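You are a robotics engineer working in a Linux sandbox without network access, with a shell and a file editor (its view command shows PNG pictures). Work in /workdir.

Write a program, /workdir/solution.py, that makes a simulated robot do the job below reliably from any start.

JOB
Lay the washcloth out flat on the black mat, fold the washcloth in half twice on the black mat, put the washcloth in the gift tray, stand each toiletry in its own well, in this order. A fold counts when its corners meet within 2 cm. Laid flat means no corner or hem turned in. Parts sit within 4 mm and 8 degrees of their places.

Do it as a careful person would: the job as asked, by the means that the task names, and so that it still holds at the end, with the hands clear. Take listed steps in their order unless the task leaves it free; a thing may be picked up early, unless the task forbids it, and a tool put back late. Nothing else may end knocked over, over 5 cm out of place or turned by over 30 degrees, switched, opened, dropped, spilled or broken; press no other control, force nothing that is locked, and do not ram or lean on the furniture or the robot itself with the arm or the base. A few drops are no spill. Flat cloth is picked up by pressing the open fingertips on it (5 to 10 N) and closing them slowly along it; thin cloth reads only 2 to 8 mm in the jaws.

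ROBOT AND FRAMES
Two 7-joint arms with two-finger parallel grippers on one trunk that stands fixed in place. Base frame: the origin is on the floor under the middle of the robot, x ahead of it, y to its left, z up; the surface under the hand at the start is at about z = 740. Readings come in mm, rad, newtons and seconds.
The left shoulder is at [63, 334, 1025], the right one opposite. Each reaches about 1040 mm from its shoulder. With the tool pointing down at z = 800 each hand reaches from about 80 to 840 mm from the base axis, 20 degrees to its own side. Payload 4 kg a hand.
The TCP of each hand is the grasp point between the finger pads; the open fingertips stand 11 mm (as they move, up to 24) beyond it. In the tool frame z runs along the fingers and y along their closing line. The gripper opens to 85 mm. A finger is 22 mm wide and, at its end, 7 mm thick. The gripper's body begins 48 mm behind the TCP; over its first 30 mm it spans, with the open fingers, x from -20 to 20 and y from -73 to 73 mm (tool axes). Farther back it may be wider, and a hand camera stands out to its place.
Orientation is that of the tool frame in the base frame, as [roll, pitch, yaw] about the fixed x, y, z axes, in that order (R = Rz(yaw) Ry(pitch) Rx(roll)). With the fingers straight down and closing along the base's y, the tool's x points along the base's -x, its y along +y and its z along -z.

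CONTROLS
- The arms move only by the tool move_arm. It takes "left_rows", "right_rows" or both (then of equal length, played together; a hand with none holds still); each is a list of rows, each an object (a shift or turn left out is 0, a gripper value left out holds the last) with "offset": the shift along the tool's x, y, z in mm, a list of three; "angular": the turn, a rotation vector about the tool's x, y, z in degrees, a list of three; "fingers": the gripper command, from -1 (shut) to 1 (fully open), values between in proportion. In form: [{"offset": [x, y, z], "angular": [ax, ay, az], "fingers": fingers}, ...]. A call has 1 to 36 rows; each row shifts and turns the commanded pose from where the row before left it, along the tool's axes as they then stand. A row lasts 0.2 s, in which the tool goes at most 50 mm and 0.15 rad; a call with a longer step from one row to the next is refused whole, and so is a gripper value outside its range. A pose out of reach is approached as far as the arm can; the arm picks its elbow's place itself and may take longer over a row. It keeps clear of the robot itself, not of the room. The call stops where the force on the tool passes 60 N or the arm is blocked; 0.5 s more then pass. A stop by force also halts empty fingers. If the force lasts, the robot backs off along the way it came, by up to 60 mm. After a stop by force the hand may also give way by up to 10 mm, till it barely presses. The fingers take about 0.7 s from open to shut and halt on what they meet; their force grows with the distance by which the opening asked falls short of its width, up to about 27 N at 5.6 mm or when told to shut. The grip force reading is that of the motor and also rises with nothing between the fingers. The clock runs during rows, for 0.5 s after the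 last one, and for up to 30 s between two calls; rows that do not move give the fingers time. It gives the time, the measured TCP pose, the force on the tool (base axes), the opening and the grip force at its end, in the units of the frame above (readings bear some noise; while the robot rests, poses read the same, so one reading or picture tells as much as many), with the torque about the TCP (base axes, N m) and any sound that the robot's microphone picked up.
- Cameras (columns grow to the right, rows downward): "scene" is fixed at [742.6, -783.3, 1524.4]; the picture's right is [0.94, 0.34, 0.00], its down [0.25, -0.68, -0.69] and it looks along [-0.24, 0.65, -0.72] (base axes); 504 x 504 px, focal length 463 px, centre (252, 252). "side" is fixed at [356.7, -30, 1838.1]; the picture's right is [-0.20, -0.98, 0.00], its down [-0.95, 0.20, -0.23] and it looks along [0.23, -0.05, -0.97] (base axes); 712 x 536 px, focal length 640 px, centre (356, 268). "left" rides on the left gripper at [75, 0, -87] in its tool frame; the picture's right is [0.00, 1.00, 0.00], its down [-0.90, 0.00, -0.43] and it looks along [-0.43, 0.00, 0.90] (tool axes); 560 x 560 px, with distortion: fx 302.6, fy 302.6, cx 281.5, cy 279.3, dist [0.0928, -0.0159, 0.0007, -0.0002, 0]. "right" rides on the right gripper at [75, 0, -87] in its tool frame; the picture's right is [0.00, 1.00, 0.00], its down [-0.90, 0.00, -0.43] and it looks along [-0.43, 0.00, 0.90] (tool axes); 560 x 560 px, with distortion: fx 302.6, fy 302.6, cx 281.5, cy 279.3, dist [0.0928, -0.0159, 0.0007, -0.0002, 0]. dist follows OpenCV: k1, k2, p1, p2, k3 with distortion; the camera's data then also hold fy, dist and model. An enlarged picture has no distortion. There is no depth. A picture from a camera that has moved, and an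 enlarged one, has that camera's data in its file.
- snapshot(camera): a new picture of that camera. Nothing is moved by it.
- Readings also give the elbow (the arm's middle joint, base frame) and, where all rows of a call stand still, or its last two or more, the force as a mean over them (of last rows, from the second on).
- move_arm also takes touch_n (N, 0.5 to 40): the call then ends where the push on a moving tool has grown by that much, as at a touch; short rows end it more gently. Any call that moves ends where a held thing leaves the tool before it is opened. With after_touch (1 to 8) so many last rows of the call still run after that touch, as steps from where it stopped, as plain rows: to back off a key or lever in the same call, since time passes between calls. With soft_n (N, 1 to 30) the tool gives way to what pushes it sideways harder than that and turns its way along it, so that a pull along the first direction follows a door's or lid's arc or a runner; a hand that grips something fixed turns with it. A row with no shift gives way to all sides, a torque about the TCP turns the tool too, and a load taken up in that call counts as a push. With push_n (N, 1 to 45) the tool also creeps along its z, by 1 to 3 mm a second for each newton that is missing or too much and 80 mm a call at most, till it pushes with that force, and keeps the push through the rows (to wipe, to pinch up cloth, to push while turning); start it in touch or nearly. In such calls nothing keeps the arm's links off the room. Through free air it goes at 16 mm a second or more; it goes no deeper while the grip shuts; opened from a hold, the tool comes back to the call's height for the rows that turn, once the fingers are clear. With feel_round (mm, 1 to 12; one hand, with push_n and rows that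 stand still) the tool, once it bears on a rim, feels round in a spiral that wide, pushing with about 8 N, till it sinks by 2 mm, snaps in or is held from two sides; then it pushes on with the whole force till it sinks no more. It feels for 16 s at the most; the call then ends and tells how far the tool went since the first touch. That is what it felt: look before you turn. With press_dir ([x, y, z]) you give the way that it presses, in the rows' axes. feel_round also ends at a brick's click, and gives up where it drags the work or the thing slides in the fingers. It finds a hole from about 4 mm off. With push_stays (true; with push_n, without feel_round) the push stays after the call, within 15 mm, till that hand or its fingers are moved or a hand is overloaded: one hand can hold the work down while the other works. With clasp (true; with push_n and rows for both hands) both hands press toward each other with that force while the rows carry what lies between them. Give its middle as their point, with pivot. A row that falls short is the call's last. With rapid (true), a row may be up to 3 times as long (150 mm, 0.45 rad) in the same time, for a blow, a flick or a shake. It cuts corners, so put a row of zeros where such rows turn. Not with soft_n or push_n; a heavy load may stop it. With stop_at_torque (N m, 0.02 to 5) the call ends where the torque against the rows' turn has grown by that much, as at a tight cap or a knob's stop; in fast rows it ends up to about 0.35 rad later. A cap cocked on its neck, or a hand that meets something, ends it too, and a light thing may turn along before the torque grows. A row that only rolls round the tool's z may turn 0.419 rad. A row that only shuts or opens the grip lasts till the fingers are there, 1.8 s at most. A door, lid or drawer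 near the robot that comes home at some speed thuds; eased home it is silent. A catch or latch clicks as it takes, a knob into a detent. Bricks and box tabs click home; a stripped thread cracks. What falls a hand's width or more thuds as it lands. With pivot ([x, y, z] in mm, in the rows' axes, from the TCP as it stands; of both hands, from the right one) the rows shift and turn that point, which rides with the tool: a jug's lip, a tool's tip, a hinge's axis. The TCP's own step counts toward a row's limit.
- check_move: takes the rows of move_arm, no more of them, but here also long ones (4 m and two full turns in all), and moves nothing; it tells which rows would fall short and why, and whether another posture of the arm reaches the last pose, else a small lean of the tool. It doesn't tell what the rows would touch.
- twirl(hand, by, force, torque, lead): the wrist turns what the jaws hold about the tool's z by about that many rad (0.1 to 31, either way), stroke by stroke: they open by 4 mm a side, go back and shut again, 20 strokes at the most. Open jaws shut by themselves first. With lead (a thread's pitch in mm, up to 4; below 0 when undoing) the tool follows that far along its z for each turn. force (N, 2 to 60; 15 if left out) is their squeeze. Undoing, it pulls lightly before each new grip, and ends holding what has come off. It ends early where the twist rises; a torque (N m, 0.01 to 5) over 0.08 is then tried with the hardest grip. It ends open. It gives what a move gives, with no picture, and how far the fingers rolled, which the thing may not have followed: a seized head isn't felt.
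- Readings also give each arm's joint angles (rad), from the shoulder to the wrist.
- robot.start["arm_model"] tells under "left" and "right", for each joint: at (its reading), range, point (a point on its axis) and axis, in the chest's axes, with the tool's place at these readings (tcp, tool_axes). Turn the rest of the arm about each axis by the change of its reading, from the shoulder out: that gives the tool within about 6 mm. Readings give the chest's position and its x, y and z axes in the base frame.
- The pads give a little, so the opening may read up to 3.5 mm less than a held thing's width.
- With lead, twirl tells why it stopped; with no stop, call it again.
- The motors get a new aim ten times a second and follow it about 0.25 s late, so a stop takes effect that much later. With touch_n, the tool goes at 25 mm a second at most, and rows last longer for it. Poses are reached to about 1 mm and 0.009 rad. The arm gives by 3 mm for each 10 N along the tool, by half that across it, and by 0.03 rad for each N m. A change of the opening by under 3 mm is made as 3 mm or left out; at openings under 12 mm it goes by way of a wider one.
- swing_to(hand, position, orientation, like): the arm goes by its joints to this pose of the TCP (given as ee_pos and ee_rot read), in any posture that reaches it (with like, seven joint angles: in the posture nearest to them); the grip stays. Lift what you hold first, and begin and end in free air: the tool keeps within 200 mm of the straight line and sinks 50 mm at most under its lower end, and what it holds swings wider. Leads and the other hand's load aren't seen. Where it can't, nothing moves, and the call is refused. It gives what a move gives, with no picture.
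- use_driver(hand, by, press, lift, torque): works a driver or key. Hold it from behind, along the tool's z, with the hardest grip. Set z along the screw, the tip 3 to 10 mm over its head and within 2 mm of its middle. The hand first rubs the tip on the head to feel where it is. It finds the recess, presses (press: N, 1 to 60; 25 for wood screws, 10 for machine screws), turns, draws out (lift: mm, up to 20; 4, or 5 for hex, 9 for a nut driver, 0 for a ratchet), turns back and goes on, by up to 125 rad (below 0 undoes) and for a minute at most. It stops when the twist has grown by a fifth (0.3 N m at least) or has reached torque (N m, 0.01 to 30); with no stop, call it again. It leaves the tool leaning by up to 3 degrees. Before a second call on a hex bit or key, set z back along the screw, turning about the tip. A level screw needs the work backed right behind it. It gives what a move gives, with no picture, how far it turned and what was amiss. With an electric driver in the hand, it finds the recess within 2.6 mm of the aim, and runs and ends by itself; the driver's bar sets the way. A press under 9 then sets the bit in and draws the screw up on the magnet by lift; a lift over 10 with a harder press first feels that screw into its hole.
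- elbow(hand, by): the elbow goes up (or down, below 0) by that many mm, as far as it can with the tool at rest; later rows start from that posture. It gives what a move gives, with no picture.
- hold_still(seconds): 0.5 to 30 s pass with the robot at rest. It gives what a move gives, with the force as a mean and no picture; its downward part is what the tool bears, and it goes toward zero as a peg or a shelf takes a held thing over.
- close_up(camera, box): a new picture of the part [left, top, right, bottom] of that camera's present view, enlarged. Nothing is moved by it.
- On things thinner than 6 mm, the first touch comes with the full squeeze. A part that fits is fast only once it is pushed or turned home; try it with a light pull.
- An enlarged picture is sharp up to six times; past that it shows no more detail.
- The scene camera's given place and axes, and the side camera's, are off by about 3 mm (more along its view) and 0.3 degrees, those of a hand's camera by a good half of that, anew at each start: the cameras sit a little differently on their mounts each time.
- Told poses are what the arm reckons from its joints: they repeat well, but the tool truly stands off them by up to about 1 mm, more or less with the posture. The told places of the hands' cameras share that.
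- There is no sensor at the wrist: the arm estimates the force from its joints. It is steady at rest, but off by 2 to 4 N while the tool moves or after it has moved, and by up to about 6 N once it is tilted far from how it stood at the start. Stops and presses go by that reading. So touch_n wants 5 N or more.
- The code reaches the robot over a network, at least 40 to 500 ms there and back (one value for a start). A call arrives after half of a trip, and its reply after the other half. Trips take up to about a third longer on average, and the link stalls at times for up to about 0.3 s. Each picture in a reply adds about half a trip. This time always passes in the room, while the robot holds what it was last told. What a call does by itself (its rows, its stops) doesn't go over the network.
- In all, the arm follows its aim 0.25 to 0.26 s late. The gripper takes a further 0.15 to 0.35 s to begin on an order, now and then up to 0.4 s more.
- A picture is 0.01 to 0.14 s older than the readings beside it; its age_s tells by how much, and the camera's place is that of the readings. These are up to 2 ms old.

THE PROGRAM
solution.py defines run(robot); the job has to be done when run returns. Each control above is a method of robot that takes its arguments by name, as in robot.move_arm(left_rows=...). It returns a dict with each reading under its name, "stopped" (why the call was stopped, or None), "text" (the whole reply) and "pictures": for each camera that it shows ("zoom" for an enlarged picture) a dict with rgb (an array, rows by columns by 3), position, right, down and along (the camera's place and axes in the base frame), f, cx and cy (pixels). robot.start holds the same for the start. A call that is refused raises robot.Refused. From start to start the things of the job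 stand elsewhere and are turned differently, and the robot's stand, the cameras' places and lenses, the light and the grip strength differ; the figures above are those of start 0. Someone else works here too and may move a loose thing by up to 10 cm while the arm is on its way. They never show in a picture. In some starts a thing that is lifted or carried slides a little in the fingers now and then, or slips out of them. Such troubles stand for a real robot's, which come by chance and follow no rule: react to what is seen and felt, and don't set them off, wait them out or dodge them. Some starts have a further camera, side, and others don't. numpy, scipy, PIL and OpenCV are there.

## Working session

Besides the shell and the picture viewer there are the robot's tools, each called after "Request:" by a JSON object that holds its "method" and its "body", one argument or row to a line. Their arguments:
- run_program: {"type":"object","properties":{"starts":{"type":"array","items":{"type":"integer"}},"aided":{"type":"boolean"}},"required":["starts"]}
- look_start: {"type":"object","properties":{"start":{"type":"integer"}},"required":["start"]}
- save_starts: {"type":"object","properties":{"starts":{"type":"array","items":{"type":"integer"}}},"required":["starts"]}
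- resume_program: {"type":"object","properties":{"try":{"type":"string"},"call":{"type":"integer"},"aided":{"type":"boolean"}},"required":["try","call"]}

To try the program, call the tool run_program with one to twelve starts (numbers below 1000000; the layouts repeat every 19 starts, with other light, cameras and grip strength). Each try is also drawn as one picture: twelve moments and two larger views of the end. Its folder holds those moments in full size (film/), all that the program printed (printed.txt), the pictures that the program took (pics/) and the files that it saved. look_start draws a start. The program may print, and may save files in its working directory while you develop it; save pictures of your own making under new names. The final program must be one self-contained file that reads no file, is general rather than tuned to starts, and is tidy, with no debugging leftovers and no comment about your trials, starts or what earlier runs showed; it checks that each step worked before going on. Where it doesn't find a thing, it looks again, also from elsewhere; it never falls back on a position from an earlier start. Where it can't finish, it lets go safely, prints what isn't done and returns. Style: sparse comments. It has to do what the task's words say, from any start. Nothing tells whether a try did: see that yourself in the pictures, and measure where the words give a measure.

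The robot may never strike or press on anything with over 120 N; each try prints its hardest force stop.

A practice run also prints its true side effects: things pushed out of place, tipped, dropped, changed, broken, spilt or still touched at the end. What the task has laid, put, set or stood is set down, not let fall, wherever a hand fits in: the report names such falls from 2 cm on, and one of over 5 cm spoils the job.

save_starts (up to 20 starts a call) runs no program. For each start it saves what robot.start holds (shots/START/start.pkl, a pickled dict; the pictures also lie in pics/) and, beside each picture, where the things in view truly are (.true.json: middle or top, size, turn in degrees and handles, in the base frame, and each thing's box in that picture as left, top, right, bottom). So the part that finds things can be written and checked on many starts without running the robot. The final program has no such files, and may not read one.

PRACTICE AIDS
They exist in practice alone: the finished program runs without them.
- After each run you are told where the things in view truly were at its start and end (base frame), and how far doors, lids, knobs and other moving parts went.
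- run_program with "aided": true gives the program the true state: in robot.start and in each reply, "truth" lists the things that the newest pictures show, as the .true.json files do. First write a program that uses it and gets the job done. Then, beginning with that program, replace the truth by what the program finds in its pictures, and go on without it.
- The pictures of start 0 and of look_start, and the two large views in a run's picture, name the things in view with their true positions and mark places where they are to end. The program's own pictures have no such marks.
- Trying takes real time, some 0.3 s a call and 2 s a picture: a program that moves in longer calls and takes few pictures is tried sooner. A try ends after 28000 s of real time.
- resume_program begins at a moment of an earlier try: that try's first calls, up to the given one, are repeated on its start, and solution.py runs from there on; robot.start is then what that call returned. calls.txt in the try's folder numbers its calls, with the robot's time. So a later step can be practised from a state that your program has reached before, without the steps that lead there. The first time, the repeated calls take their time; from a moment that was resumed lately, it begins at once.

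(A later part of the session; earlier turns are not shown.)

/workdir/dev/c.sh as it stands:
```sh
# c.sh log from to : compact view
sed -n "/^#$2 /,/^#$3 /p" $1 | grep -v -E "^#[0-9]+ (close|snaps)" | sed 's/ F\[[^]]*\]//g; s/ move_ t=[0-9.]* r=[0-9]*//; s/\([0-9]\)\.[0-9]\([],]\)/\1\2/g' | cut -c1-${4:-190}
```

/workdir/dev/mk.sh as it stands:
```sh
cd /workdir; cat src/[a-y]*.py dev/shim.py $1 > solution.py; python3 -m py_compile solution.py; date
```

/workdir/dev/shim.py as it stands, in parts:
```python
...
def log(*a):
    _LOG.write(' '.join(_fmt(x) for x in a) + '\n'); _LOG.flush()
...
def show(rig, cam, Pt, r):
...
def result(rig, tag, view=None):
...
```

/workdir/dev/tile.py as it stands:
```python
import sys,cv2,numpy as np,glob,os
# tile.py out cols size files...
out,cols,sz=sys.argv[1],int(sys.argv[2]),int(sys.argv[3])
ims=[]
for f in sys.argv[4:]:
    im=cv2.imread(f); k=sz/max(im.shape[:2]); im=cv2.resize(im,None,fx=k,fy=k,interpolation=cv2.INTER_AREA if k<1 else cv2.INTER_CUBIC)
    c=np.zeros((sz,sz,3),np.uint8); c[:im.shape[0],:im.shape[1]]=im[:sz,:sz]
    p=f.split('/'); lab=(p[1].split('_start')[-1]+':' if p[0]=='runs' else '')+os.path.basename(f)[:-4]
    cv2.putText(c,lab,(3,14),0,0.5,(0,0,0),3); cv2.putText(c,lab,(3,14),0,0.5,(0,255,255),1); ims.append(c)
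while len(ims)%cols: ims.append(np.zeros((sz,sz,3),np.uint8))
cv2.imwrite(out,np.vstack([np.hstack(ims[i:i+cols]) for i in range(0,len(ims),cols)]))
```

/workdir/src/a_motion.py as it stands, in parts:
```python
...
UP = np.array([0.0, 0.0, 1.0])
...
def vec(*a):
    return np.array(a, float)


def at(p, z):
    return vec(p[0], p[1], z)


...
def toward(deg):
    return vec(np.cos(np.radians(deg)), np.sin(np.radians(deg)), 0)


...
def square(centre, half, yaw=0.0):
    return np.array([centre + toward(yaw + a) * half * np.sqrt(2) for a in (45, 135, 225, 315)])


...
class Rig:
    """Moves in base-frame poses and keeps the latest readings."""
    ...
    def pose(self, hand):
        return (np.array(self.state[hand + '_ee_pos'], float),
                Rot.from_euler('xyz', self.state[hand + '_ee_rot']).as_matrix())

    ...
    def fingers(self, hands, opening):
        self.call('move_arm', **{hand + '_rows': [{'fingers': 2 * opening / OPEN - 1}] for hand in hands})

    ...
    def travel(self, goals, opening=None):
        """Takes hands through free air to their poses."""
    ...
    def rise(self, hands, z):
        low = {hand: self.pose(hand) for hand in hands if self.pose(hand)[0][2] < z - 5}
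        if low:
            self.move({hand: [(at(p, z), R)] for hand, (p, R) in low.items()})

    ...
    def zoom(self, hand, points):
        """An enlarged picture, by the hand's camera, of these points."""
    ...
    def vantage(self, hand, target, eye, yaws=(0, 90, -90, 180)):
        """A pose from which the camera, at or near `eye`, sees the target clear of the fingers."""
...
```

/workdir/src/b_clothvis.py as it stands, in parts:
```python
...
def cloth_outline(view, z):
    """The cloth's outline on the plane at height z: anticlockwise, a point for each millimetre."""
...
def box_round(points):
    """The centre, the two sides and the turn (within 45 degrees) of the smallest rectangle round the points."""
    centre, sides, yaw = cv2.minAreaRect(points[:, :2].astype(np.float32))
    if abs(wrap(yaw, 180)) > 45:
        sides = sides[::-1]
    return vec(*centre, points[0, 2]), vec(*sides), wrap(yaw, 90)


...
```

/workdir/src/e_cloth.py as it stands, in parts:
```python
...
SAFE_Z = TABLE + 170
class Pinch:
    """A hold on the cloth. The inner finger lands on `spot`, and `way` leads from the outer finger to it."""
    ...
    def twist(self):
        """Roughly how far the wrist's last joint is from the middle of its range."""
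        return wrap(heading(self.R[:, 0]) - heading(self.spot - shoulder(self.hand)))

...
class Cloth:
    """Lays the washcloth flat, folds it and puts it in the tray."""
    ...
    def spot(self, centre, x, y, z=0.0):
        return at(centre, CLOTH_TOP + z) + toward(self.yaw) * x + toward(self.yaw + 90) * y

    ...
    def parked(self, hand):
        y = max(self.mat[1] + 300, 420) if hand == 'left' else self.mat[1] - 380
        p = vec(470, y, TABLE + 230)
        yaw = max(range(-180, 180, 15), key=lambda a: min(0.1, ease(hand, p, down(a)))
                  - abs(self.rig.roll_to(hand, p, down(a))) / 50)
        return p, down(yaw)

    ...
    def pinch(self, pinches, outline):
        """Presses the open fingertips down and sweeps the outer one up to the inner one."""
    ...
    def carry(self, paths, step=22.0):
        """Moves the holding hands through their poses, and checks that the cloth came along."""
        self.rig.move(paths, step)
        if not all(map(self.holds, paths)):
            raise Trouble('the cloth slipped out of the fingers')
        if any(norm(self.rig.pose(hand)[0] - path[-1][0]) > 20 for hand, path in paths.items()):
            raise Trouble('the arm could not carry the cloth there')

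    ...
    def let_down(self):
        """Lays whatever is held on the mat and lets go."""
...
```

```bash
cd /workdir; for s in 7 10 11 12 13 16 17 18; do echo == $s; grep -h -E "^(TROUBLE|PARAM|RESULT|FLAT|   >>)" runs/010_start$s/log.txt | cut -c1-150; done;  python3 dev/tile.py dev/v.png 5 320 runs/010_start{7,11,12,13,17}/view_f1.jpg runs/010_start{7,11,12,13,17}/view_f2.jpg $(for s in 10 16 18; do ls runs/010_start$s/pics/*zoom.png | tail -5 | head -1; done)  $(for s in 7 11; do ls runs/010_start$s/show* | tail -1; done)
```

```text
== 7
PARAM {'fold': 'bis', 'inset': 36, 'jaws2': 60, 'x2': -10, 'over2': 5}
FLAT 0.96 [274.5, 270.8, 272.6, 269.2] [264.4, 278.9]
FLAT 0.97 [279.0, 270.3, 269.5, 273.6] [273.3, 272.8]
RESULT flat #50 0.99 [5.8, -16.3, 3.5] -2.62
RESULT f1 #65  3-0[-21,0,14] 2-1[-4,4,12] open 0.51 top 762 (378.00, 217.00, 749.00) ([374.7, 214.4, 752.0], [147.5, 287.5], 0.72)
RESULT f2 #81 maxxy 24 max3 28 [[-20,1,0],[-17,0,10],[-16,-18,16]] open 0.27 top 779 (377.00, 287.00, 754.00) ([373.8, 284.2, 752.0], [147.3, 147.3], 
== 10
PARAM {'fold': 'perp', 'inset': 46, 'jaws2': 60, 'x2': -10, 'over2': 5}
FLAT 0.94 [277.1, 267.3, 256.4, 274.5] [270.8, 266.6]
FLAT 0.94 [275.9, 270.3, 262.2, 272.1] [269.1, 271.0]
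FLAT 0.95 [276.8, 270.5, 264.0, 270.8] [267.6, 273.3]
TROUBLE the washcloth is not laid flat
== 11
PARAM {'fold': 'bis', 'inset': 36, 'jaws2': 75, 'x2': -10, 'over2': 5}
FLAT 0.97 [280.4, 268.1, 269.0, 276.0] [273.6, 273.1]
RESULT flat #32 0.98 [-12.8, 15.3, 3.5] 9.29
RESULT f1 #46  0-3[42,14,16] 1-2[37,8,2] open 0.45 top 770 (465.00, 185.00, 750.00) ([464.4, 181.6, 752.0], [131.2, 285.2], 9.80)
RESULT f2 #61 maxxy 55 max3 62 [[46,18,15],[52,19,28],[7,-6,38]] open 0.23 top 789 (453.00, 253.00, 758.00) ([447.6, 252.9, 752.0], [134.1, 152.1], 12
== 12
PARAM {'fold': 'perp', 'inset': 46, 'jaws2': 75, 'x2': -10, 'over2': 5}
FLAT 0.96 [279.0, 274.2, 266.1, 272.2] [274.2, 271.5]
RESULT flat #33 0.97 [5.6, 5.1, 3.5] 7.57
RESULT f1 #48  0-3[-8,3,21] 1-2[2,-9,11] open 0.50 top 766 (433.00, 223.00, 749.00) ([432.5, 220.6, 752.0], [142.3, 282.8], 9.35)
RESULT f2 #64 maxxy 24 max3 24 [[-10,-2,5],[-4,15,12],[-3,-9,17]] open 0.27 top 780 (421.00, 293.00, 755.00) ([420.3, 294.8, 752.0], [145.5, 152.8], 8
== 13
PARAM {'fold': 'bis', 'inset': 36, 'jaws2': 60, 'x2': -25, 'over2': 5}
FLAT 0.97 [278.8, 271.3, 264.6, 276.2] [272.8, 272.5]
RESULT flat #34 0.98 [-9.4, 5.8, 3.5] 6.15
RESULT f1 #48  0-3[-13,-47,8] 1-2[-31,-50,14] open 0.45 top 776 (442.00, 47.00, 753.00) ([441.5, 48.1, 752.0], [151.6, 318.7], 5.69)
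RESULT f2 #64 maxxy 196 max3 196 [[-12,49,0],[-11,-147,0],[11,46,0]] open 0.29 top 798 (428.00, 108.00, 761.00) ([425.7, 98.3, 752.0], [122.2, 220.4],
== 16
PARAM {'fold': 'perp', 'inset': 46, 'jaws2': 60, 'x2': -25, 'over2': 5}
FLAT 0.95 [278.5, 273.5, 252.1, 274.5] [271.7, 267.4]
FLAT 0.94 [277.2, 270.0, 262.2, 273.0] [268.5, 272.6]
FLAT 0.95 [277.6, 271.7, 265.1, 271.7] [272.2, 270.8]
TROUBLE the washcloth is not laid flat
== 17
PARAM {'fold': 'bis', 'inset': 36, 'jaws2': 75, 'x2': -25, 'over2': 5}
FLAT 0.97 [279.2, 272.7, 262.7, 275.3] [273.1, 271.7]
RESULT flat #33 0.98 [6.0, 7.6, 3.5] 8.66
RESULT f1 #48  0-3[42,11,16] 1-2[36,5,5] open 0.46 top 770 (383.00, 176.00, 750.00) ([386.1, 174.4, 752.0], [129.4, 285.7], 9.03)
RESULT f2 #63 maxxy 53 max3 62 [[45,17,15],[51,17,31],[6,-9,40]] open 0.23 top 787 (372.00, 245.00, 758.00) ([369.2, 246.0, 752.0], [132.1, 149.5], 12
== 18
PARAM {'fold': 'perp', 'inset': 46, 'jaws2': 75, 'x2': -25, 'over2': 5}
FLAT 0.96 [278.1, 271.8, 261.4, 275.8] [272.2, 271.2]
FLAT 0.95 [278.2, 273.7, 264.8, 271.5] [271.8, 272.3]
FLAT 0.95 [279.6, 268.2, 260.0, 272.6] [271.0, 268.9]
TROUBLE the washcloth is not laid flat
```

View /workdir/dev/v.png

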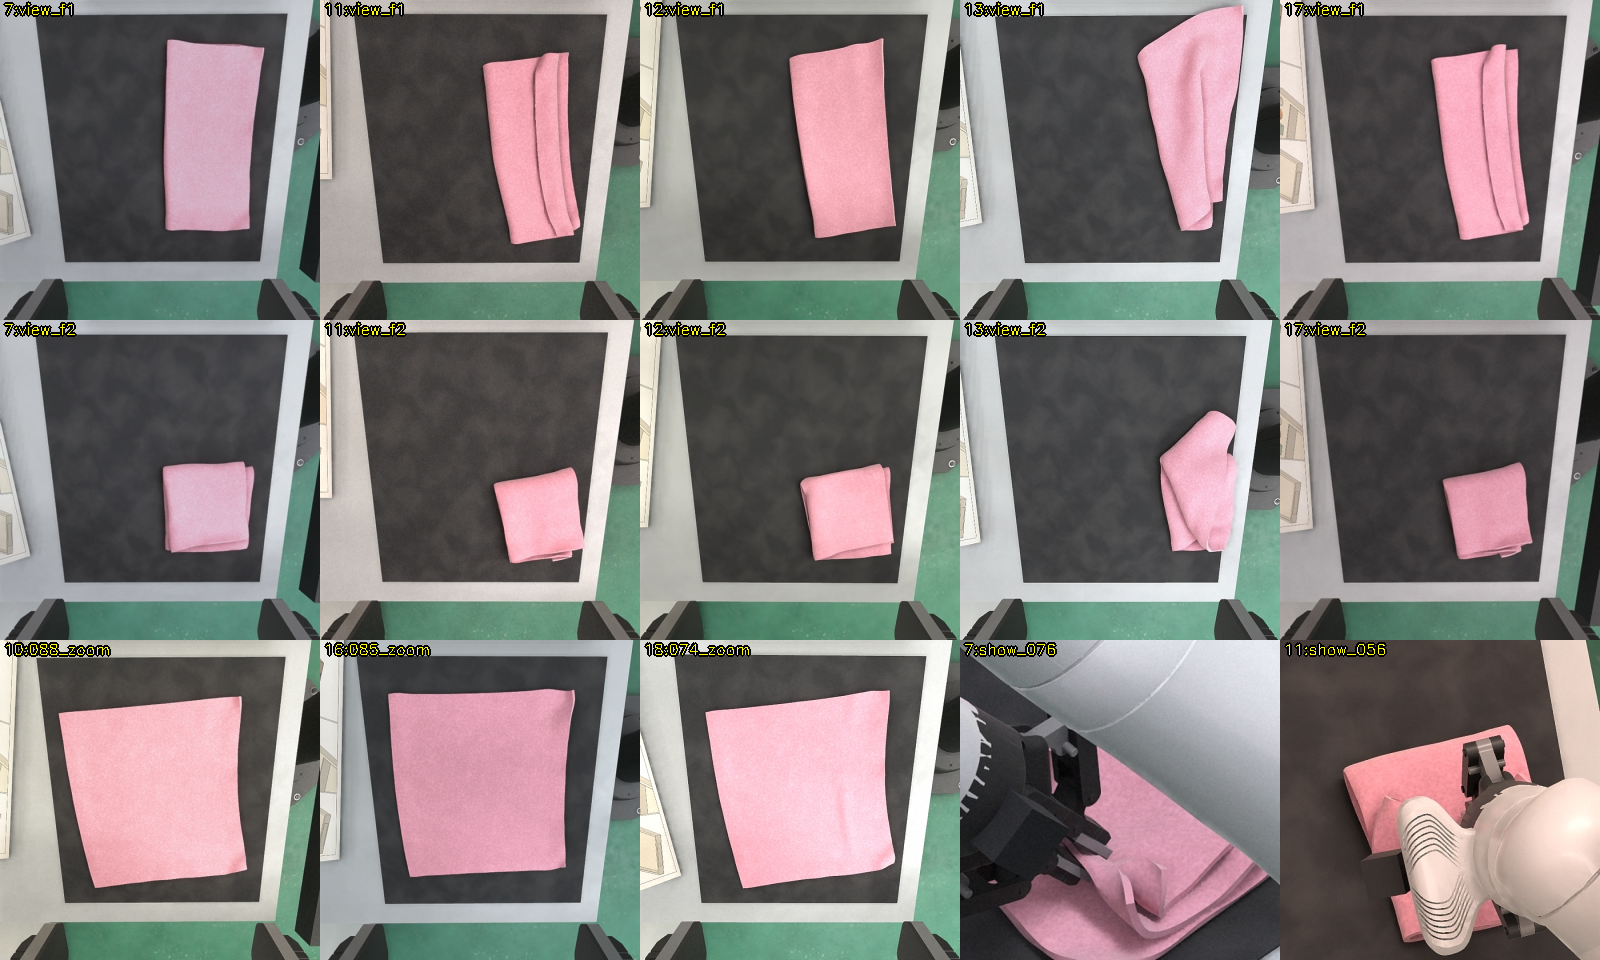

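```bash
cd /workdir; sh dev/c.sh runs/010_start12/log.txt 38 64 | grep -E "C |PAIR"; sed -n 62,65p runs/010_start12/calls.txt; cat > dev/e9.py <<'E'
def run(robot):
    rig = Rig(robot); cl = Cloth(rig); cl.mat = vec(501, 230, 742); cl.yaw = 0.0
    G = cl.mat + vec(-65, -320, 4)
    view = cl.view('left'); result(rig, 'f2', view)
    outline = cloth_outline(view, 756); centre, sides, yaw = box_round(outline)
    hand = 'right'
    if MODE in ('spine1', 'ends', 'spine2', 'free'):
        way = yaw + {'spine1': 180, 'ends': -90, 'spine2': 90, 'free': 0}[MODE]
        depth = sides[0 if MODE in ('spine1', 'free') else 1]; jaws = 80
        arm = depth / 2 - (jaws - 5); length = depth - jaws + 5; layers = 4
        opts = [Pinch(hand, centre - toward(way) * arm, way, s, jaws, 4) for s in (1, -1)]; rel = 0
    else:
        way = yaw + {'c4': -45, 'cs': -135, 'cc': 135}[MODE]
        tipc = outline[np.argmin(outline @ toward(way))]; spot = tipc + toward(way) * 24
        arm = (centre - spot) @ toward(way); length = arm + 100
        opts = [Pinch(hand, spot, way + 90, s, 85, 0) for s in (1, -1)]; rel = 90
    g = max(opts, key=lambda g: g.ease - abs(g.twist()) / 3000); log('EASE', g.ease)
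    rig.travel({'left': cl.parked('left')})
    try:
        cl.pinch([g], outline); show(rig, 'scene', centre + UP * 20, 110)
        u = toward(way)
        cl.carry({hand: [g.pose(g.spot + u * length * a + UP * (length * b + c), way + rel, 15, way) for a, b, c in ((0.1, 0.5, 0), (0.3, 0.9, 0), (0.4, 1, 50))]}, 15)
        show(rig, 'scene', centre + UP * 80, 110); result(rig, 'air')
        way2 = way - yaw; u = toward(way2); end = at(G - u * arm, g.spot[2] + 4)
        cl.carry({hand: [g.pose(end + u * length * a + UP * (length * b + c), way2 + rel, 15, way2) for a, b, c in ((0.4, 1, 50), (0.4, 0.9, 0))]}, 15)
        show(rig, 'scene', G + UP * 50, 130)
        cl.carry({hand: [g.pose(end + u * length * a + UP * (length * b + c), way2 + rel, 20, way2) for a, b, c in ((0.2, 0.5, 0), (0, 0, 8))]}, 12)
        show(rig, 'scene', G + UP * 20, 130)
        rig.fingers([hand], 60); rig.rise([hand], SAFE_Z)
    except Trouble as t:
        log('TROUBLE', t); cl.let_down(); G = centre
    rig.travel({hand: rig.vantage(hand, G, G + vec(-60, 60, 300))}, 85)
    result(rig, 'in', rig.zoom(hand, square(G, 120)))
    log('GOAL', G)
E
(cat dev/e9.py; echo "MODE='spine1'") > dev/_e.py; sh dev/mk.sh dev/_e.py
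```

```text
#40 | L [584,359,767] w8.1 g22 | R [614,131,770] w9.2 g32 | C 580,382,744 621,112,746 388,85,753 354,342,754 o0.86 top766
#41 | L [583,359,781] w6.5 g17 | R [611,130,779] w9.2 g32 | C 582,379,756 617,111,755 388,85,753 354,342,754 o0.84 top777
#42 | L [397,334,784] w6.5 g17 | R [415,108,781] w5.9 g24 | C 400,356,761 434,87,767 388,85,753 354,342,754 o0.46 top780
#44 | L [397,334,785] w30.5 g0 | R [417,108,781] w30.0 g0 | C 408,352,765 418,85,789 388,85,753 354,342,754 o0.47 top789
#45 | L [338,326,874] w30.5 g0 | R [357,101,871] w30.0 g0 | C 344,345,766 388,76,761 386,85,750 352,342,745 o0.50 top766
#54 | L [436,134,770] w8.9 g32 | C 344,340,765 402,99,751 396,101,751 352,342,745 o0.45 top779
#55 | L [436,135,785] w8.4 g32 | C 344,340,765 401,101,765 393,105,762 352,342,745 o0.44 top794
#56 | L [427,186,837] w8.4 g32 | C 344,340,765 389,151,820 381,154,818 352,342,745 o0.35 top845
#58 | L [407,309,792] w8.1 g32 | C 343,340,764 360,279,794 358,273,787 352,342,745 o0.25 top798
#60 | L [407,310,792] w40.0 g0 | C 341,341,759 352,296,798 357,290,796 352,342,745 o0.25 top800
#61 | L [394,383,883] w40.0 g0 | C 340,341,750 346,358,757 347,334,762 350,343,745 o0.27 top780
62 116.9 s move_arm
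63 120.3 s move_arm
64 120.5 s close_up
65 123.0 s move_arm
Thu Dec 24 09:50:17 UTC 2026
```

Request:
{"method": "resume_program", "body": {
  "try": "010_start12",
  "call": 63,
  "aided": true
}}

```text
start 12: the program ran to its end; ended at 157 s after 23 calls; force stops 0; side effects: none; picture: runs/011_start12/film.png
truly, at the start (base frame, mm): washcloth middle [496.0, 231.0, 766.0], its own corners [[491.0, 296.0, 749.0], [452.0, 204.0, 745.0], [568.0, 100.0, 745.0], [510.0, 297.0, 745.0]], 30% lying open; gift tray top [436.0, -90.0, 746.0], turned -90.0 degrees; toner bottle middle [654.0, -234.0, 785.0], turned -76.0 degrees; cream jar middle [342.0, -345.0, 760.0], turned 162.0 degrees; soap carton middle [365.0, -278.0, 765.0], turned 175.0 degrees; serum bottle middle [483.0, -346.0, 778.0], turned -171.0 degrees; balm stick middle [704.0, -277.0, 771.0], turned -173.0 degrees; purple colour pan middle [446.0, -420.0, 744.0], turned -103.0 degrees; pink colour pan middle [366.0, -420.0, 744.0], turned -96.0 degrees; gold grid middle [596.0, -405.0, 744.0], turned -87.0 degrees; cream colour pan middle [486.0, -485.0, 744.0], turned -81.0 degrees; blue colour pan middle [426.0, -485.0, 744.0], turned -103.0 degrees; gift tray middle [476.0, -90.0, 758.0], turned -90.0 degrees; brown colour pan middle [366.0, -485.0, 744.0], turned -93.0 degrees; palette lid middle [631.0, -620.0, 839.0], turned to 112.0 degrees (shut 0.0, open 112.0); leaflet middle [810.0, 90.0, 873.0], turned -103.0 degrees
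truly, at the end (base frame, mm): washcloth middle [436.0, -108.0, 765.0], its own corners [[401.0, -54.0, 754.0], [381.0, -48.0, 749.0], [358.0, -74.0, 749.0], [407.0, -64.0, 749.0]], 25% lying open; black mat top [501.0, 230.0, 742.0], turned -90.0 degrees; gift tray top [436.0, -90.0, 746.0], turned -90.0 degrees; toner bottle middle [654.0, -234.0, 785.0], turned -76.0 degrees; cream jar middle [342.0, -345.0, 760.0], turned 162.0 degrees; soap carton middle [365.0, -278.0, 765.0], turned 175.0 degrees; serum bottle middle [483.0, -346.0, 778.0], turned -171.0 degrees; balm stick middle [704.0, -277.0, 771.0], turned -173.0 degrees; gift tray middle [476.0, -90.0, 758.0], turned -90.0 degrees; pink colour pan middle [366.0, -420.0, 744.0], turned -96.0 degrees; purple colour pan middle [446.0, -420.0, 744.0], turned -103.0 degrees; gold grid middle [596.0, -405.0, 744.0], turned -87.0 degrees; brown colour pan middle [366.0, -485.0, 744.0], turned -93.0 degrees; blue colour pan middle [426.0, -485.0, 744.0], turned -103.0 degrees; cream colour pan middle [486.0, -485.0, 744.0], turned -81.0 degrees
truly, parts that move: palette lid turns from 0 (shut) to 112 (open) degrees: 112 at the start, 112 to 112 on the way, 112 at the end
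```

```bash
cd /workdir; (cat dev/e9.py; echo "MODE='c4'") > dev/_e.py; sh dev/mk.sh dev/_e.py
```

```text
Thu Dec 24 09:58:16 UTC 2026
```

Request:
{"method": "resume_program", "body": {
  "try": "010_start12",
  "call": 63,
  "aided": true
}}

```text
start 12: the program ran to its end; ended at 164 s after 23 calls; force stops 0; side effects: none; picture: runs/012_start12/film.png
truly, at the start (base frame, mm): washcloth middle [496.0, 231.0, 766.0], its own corners [[491.0, 296.0, 749.0], [452.0, 204.0, 745.0], [568.0, 100.0, 745.0], [510.0, 297.0, 745.0]], 30% lying open; gift tray top [436.0, -90.0, 746.0], turned -90.0 degrees; toner bottle middle [654.0, -234.0, 785.0], turned -76.0 degrees; cream jar middle [342.0, -345.0, 760.0], turned 162.0 degrees; soap carton middle [365.0, -278.0, 765.0], turned 175.0 degrees; serum bottle middle [483.0, -346.0, 778.0], turned -171.0 degrees; balm stick middle [704.0, -277.0, 771.0], turned -173.0 degrees; purple colour pan middle [446.0, -420.0, 744.0], turned -103.0 degrees; pink colour pan middle [366.0, -420.0, 744.0], turned -96.0 degrees; gold grid middle [596.0, -405.0, 744.0], turned -87.0 degrees; cream colour pan middle [486.0, -485.0, 744.0], turned -81.0 degrees; blue colour pan middle [426.0, -485.0, 744.0], turned -103.0 degrees; gift tray middle [476.0, -90.0, 758.0], turned -90.0 degrees; brown colour pan middle [366.0, -485.0, 744.0], turned -93.0 degrees; palette lid middle [631.0, -620.0, 839.0], turned to 112.0 degrees (shut 0.0, open 112.0); leaflet middle [810.0, 90.0, 873.0], turned -103.0 degrees
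truly, at the end (base frame, mm): washcloth middle [418.0, -75.0, 767.0], its own corners [[372.0, -12.0, 757.0], [368.0, -1.0, 763.0], [353.0, -22.0, 779.0], [385.0, -26.0, 756.0]], 24% lying open; black mat top [501.0, 230.0, 742.0], turned -90.0 degrees; gift tray top [430.0, -92.0, 746.0], turned -89.0 degrees; toner bottle middle [654.0, -234.0, 785.0], turned -76.0 degrees; cream jar middle [342.0, -345.0, 760.0], turned 162.0 degrees; soap carton middle [365.0, -278.0, 765.0], turned 175.0 degrees; serum bottle middle [483.0, -346.0, 778.0], turned -171.0 degrees; balm stick middle [704.0, -277.0, 771.0], turned -173.0 degrees; gift tray middle [470.0, -92.0, 758.0], turned -89.0 degrees; pink colour pan middle [366.0, -420.0, 744.0], turned -96.0 degrees; purple colour pan middle [446.0, -420.0, 744.0], turned -103.0 degrees; gold grid middle [596.0, -405.0, 744.0], turned -87.0 degrees; brown colour pan middle [366.0, -485.0, 744.0], turned -93.0 degrees; blue colour pan middle [426.0, -485.0, 744.0], turned -103.0 degrees; cream colour pan middle [486.0, -485.0, 744.0], turned -81.0 degrees
truly, parts that move: palette lid turns from 0 (shut) to 112 (open) degrees: 112 at the start, 112 to 112 on the way, 112 at the end
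```

```bash
cd /workdir; (cat dev/e9.py; echo "MODE='spine2'") > dev/_e.py; sh dev/mk.sh dev/_e.py
```

```text
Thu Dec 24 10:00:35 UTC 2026
```

Request:
{"method": "resume_program", "body": {
  "try": "010_start12",
  "call": 63,
  "aided": true
}}

```text
start 12: the program ran to its end; ended at 164 s after 24 calls; force stops 0; side effects: none; picture: runs/013_start12/film.png
truly, at the start (base frame, mm): washcloth middle [496.0, 231.0, 766.0], its own corners [[491.0, 296.0, 749.0], [452.0, 204.0, 745.0], [568.0, 100.0, 745.0], [510.0, 297.0, 745.0]], 30% lying open; gift tray top [436.0, -90.0, 746.0], turned -90.0 degrees; toner bottle middle [654.0, -234.0, 785.0], turned -76.0 degrees; cream jar middle [342.0, -345.0, 760.0], turned 162.0 degrees; soap carton middle [365.0, -278.0, 765.0], turned 175.0 degrees; serum bottle middle [483.0, -346.0, 778.0], turned -171.0 degrees; balm stick middle [704.0, -277.0, 771.0], turned -173.0 degrees; purple colour pan middle [446.0, -420.0, 744.0], turned -103.0 degrees; pink colour pan middle [366.0, -420.0, 744.0], turned -96.0 degrees; gold grid middle [596.0, -405.0, 744.0], turned -87.0 degrees; cream colour pan middle [486.0, -485.0, 744.0], turned -81.0 degrees; blue colour pan middle [426.0, -485.0, 744.0], turned -103.0 degrees; gift tray middle [476.0, -90.0, 758.0], turned -90.0 degrees; brown colour pan middle [366.0, -485.0, 744.0], turned -93.0 degrees; palette lid middle [631.0, -620.0, 839.0], turned to 112.0 degrees (shut 0.0, open 112.0); leaflet middle [810.0, 90.0, 873.0], turned -103.0 degrees
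truly, at the end (base frame, mm): washcloth middle [440.0, -105.0, 762.0], its own corners [[364.0, -56.0, 749.0], [372.0, -33.0, 751.0], [366.0, -58.0, 761.0], [384.0, -64.0, 748.0]], 26% lying open; black mat top [501.0, 230.0, 742.0], turned -90.0 degrees; gift tray top [436.0, -90.0, 746.0], turned -90.0 degrees; toner bottle middle [654.0, -234.0, 785.0], turned -76.0 degrees; cream jar middle [342.0, -345.0, 760.0], turned 162.0 degrees; soap carton middle [365.0, -278.0, 765.0], turned 175.0 degrees; serum bottle middle [483.0, -346.0, 778.0], turned -171.0 degrees; balm stick middle [704.0, -277.0, 771.0], turned -173.0 degrees; gift tray middle [476.0, -90.0, 758.0], turned -90.0 degrees; pink colour pan middle [366.0, -420.0, 744.0], turned -96.0 degrees; purple colour pan middle [446.0, -420.0, 744.0], turned -103.0 degrees; gold grid middle [596.0, -405.0, 744.0], turned -87.0 degrees; brown colour pan middle [366.0, -485.0, 744.0], turned -93.0 degrees; blue colour pan middle [426.0, -485.0, 744.0], turned -103.0 degrees; cream colour pan middle [486.0, -485.0, 744.0], turned -81.0 degrees
truly, parts that move: palette lid turns from 0 (shut) to 112 (open) degrees: 112 at the start, 112 to 112 on the way, 112 at the end
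```

```bash
cd /workdir; (cat dev/e9.py; echo "MODE='cs'") > dev/_e.py; sh dev/mk.sh dev/_e.py
```

```text
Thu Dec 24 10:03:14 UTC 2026
```

Request:
{"method": "resume_program", "body": {
  "try": "010_start12",
  "call": 63,
  "aided": true
}}

```text
start 12: the program ran to its end; ended at 163 s after 24 calls; force stops 0; side effects: none; picture: runs/014_start12/film.png
truly, at the start (base frame, mm): washcloth middle [496.0, 231.0, 766.0], its own corners [[491.0, 296.0, 749.0], [452.0, 204.0, 745.0], [568.0, 100.0, 745.0], [510.0, 297.0, 745.0]], 30% lying open; gift tray top [436.0, -90.0, 746.0], turned -90.0 degrees; toner bottle middle [654.0, -234.0, 785.0], turned -76.0 degrees; cream jar middle [342.0, -345.0, 760.0], turned 162.0 degrees; soap carton middle [365.0, -278.0, 765.0], turned 175.0 degrees; serum bottle middle [483.0, -346.0, 778.0], turned -171.0 degrees; balm stick middle [704.0, -277.0, 771.0], turned -173.0 degrees; purple colour pan middle [446.0, -420.0, 744.0], turned -103.0 degrees; pink colour pan middle [366.0, -420.0, 744.0], turned -96.0 degrees; gold grid middle [596.0, -405.0, 744.0], turned -87.0 degrees; cream colour pan middle [486.0, -485.0, 744.0], turned -81.0 degrees; blue colour pan middle [426.0, -485.0, 744.0], turned -103.0 degrees; gift tray middle [476.0, -90.0, 758.0], turned -90.0 degrees; brown colour pan middle [366.0, -485.0, 744.0], turned -93.0 degrees; palette lid middle [631.0, -620.0, 839.0], turned to 112.0 degrees (shut 0.0, open 112.0); leaflet middle [810.0, 90.0, 873.0], turned -103.0 degrees
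truly, at the end (base frame, mm): washcloth middle [446.0, -87.0, 767.0], its own corners [[412.0, -27.0, 756.0], [417.0, -26.0, 761.0], [388.0, -51.0, 753.0], [417.0, -26.0, 749.0]], 22% lying open; black mat top [501.0, 230.0, 742.0], turned -90.0 degrees; gift tray top [438.0, -90.0, 746.0], turned -90.0 degrees; toner bottle middle [654.0, -234.0, 785.0], turned -76.0 degrees; cream jar middle [342.0, -345.0, 760.0], turned 162.0 degrees; soap carton middle [365.0, -278.0, 765.0], turned 175.0 degrees; serum bottle middle [483.0, -346.0, 778.0], turned -171.0 degrees; balm stick middle [704.0, -277.0, 771.0], turned -173.0 degrees; gift tray middle [478.0, -90.0, 758.0], turned -90.0 degrees; pink colour pan middle [366.0, -420.0, 744.0], turned -96.0 degrees; purple colour pan middle [446.0, -420.0, 744.0], turned -103.0 degrees; gold grid middle [596.0, -405.0, 744.0], turned -87.0 degrees; brown colour pan middle [366.0, -485.0, 744.0], turned -93.0 degrees; blue colour pan middle [426.0, -485.0, 744.0], turned -103.0 degrees; cream colour pan middle [486.0, -485.0, 744.0], turned -81.0 degrees
truly, parts that move: palette lid turns from 0 (shut) to 112 (open) degrees: 112 at the start, 112 to 112 on the way, 112 at the end
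```

```bash
cd /workdir; for r in 011 012 013 014; do echo == $r; sh dev/c.sh runs/${r}_start12/log.txt 4 30 | grep -E "C |RESULT (in|air)|TROUBLE"; done; python3 dev/tile.py dev/v.png 5 300 $(for r in 011 012 013 014; do ls runs/${r}_start12/show*; ls runs/${r}_start12/view_in.jpg; done)
```

```text
== 011
#10 | R [430,302,778] w14.3 g29 | C 339,341,750 343,358,757 344,333,762 350,344,745 o0.20 top797
#11 | R [435,292,790] w14.3 g28 | C 347,343,751 352,359,757 349,333,762 355,346,745 o0.20 top808
#14 | R [394,293,906] w13.5 g27 | C 377,337,797 356,342,803 363,318,807 385,334,791 o0.12 top928
RESULT air #15 maxxy 28 max3 29 [[-8,3,5],[-27,8,10],[-20,-16,14]] open 0.12 top 927 (388.00, 282.00, 865.00) 
#16 | R [412,-90,852] w13.5 g26 | C 391,-57,751 379,-52,749 380,-76,751 410,-69,748 o0.13 top877
#18 | R [441,-90,797] w13.5 g26 | C 401,-55,751 381,-48,749 375,-73,749 406,-64,748 o0.18 top823
#20 | R [441,-90,796] w59.9 g0 | C 401,-54,752 381,-48,749 353,-75,749 406,-64,749 o0.22 top810
#21 | R [440,-90,910] w59.9 g0 | C 401,-54,754 381,-48,749 358,-74,749 406,-64,749 o0.25 top786
RESULT in #23 maxxy 50 max3 50 [[-23,-26,0],[26,-16,0],[20,-6,5]] open 0.25 top 786 (436.00, -108.00, 765.00) ([438, -114, 752], [142, 158], 12.85)
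== 012
#10 | R [363,343,768] w7.6 g23 | C 353,350,758 355,353,779 362,342,776 354,351,744 o0.23 top812
#11 | R [369,339,775] w7.3 g23 | C 359,346,765 360,348,785 367,338,782 361,346,750 o0.24 top813
#14 | R [407,304,990] w6.8 g22 | C 408,307,975 396,316,990 402,305,994 416,304,972 o0.13 top1015
RESULT air #15 maxxy 23 max3 29 [[-8,4,3],[-20,12,18],[-15,1,23]] open 0.13 top 1014 (442.00, 285.00, 936.00) 
#16 | R [429,-80,925] w6.8 g21 | C 428,-82,910 420,-68,923 424,-79,930 436,-86,907 o0.13 top949
#18 | R [377,-29,777] w6.8 g21 | C 377,-32,762 367,-18,774 371,-27,782 385,-40,755 o0.21 top813
#20 | R [377,-30,778] w59.9 g0 | C 374,-22,756 367,-12,761 360,-28,779 389,-24,757 o0.23 top806
#21 | R [376,-30,909] w59.9 g0 | C 372,-12,757 368,-1,763 353,-22,779 385,-26,756 o0.24 top803
RESULT in #23 maxxy 32 max3 39 [[-13,14,1],[-17,25,7],[-32,4,23]] open 0.24 top 803 (418.00, -75.00, 767.00) ([427, -75, 752], [145, 151], 2.43)
== 013
#12 | R [422,276,794] w14.3 g28 | C 342,339,750 348,357,756 346,330,761 350,344,745 o0.20 top810
#15 | R [417,317,912] w14.0 g28 | C 349,320,813 354,330,803 347,328,841 365,312,796 o0.13 top928
RESULT air #16 maxxy 20 max3 49 [[-11,17,8],[-16,6,17],[-17,11,45]] open 0.13 top 928 (415.00, 328.00, 872.00) 
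#17 | R [435,-65,860] w14.0 g27 | C 366,-51,762 373,-41,752 367,-43,790 381,-60,749 o0.13 top877
#19 | R [436,-99,797] w14.0 g27 | C 364,-57,749 372,-34,749 366,-44,755 385,-64,748 o0.18 top814
#21 | R [436,-99,797] w60.5 g0 | C 364,-57,749 372,-34,749 367,-46,757 385,-64,748 o0.21 top811
#22 | R [435,-99,910] w60.5 g0 | C 364,-56,749 372,-33,751 366,-58,761 384,-64,748 o0.26 top783
RESULT in #24 maxxy 33 max3 33 [[-20,8,1],[-12,31,3],[-18,6,13]] open 0.26 top 783 (440.00, -105.00, 762.00) ([445, -106, 752], [151, 153], 3.97)
== 014
#11 | R [464,354,769] w8.1 g26 | C 353,347,762 366,363,771 354,338,770 361,349,747 o0.24 top787
#12 | R [458,348,774] w8.1 g26 | C 350,346,757 361,360,768 350,334,766 361,349,745 o0.23 top792
#15 | R [424,296,985] w8.1 g26 | C 384,330,890 390,333,914 367,313,910 395,329,888 o0.13 top1002
RESULT air #16 maxxy 31 max3 38 [[-11,1,2],[-26,-17,22],[-4,4,25]] open 0.13 top 1003 (405.00, 268.00, 919.00) 
#17 | R [442,-84,920] w7.6 g25 | C 396,-56,837 401,-54,856 377,-72,859 406,-60,833 o0.14 top942
#19 | R [490,-35,777] w7.6 g24 | C 411,-27,756 417,-26,761 388,-50,754 415,-26,749 o0.20 top804
#21 | R [490,-35,777] w60.5 g0 | C 412,-27,757 418,-26,761 389,-51,753 417,-27,749 o0.21 top801
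RESULT in #24 maxxy 38 max3 39 [[-29,-25,4],[-5,-1,7],[0,0,12]] open 0.22 top 796 (446.00, -87.00, 767.00) ([452, -93, 752], [152, 138], 10.87)
```

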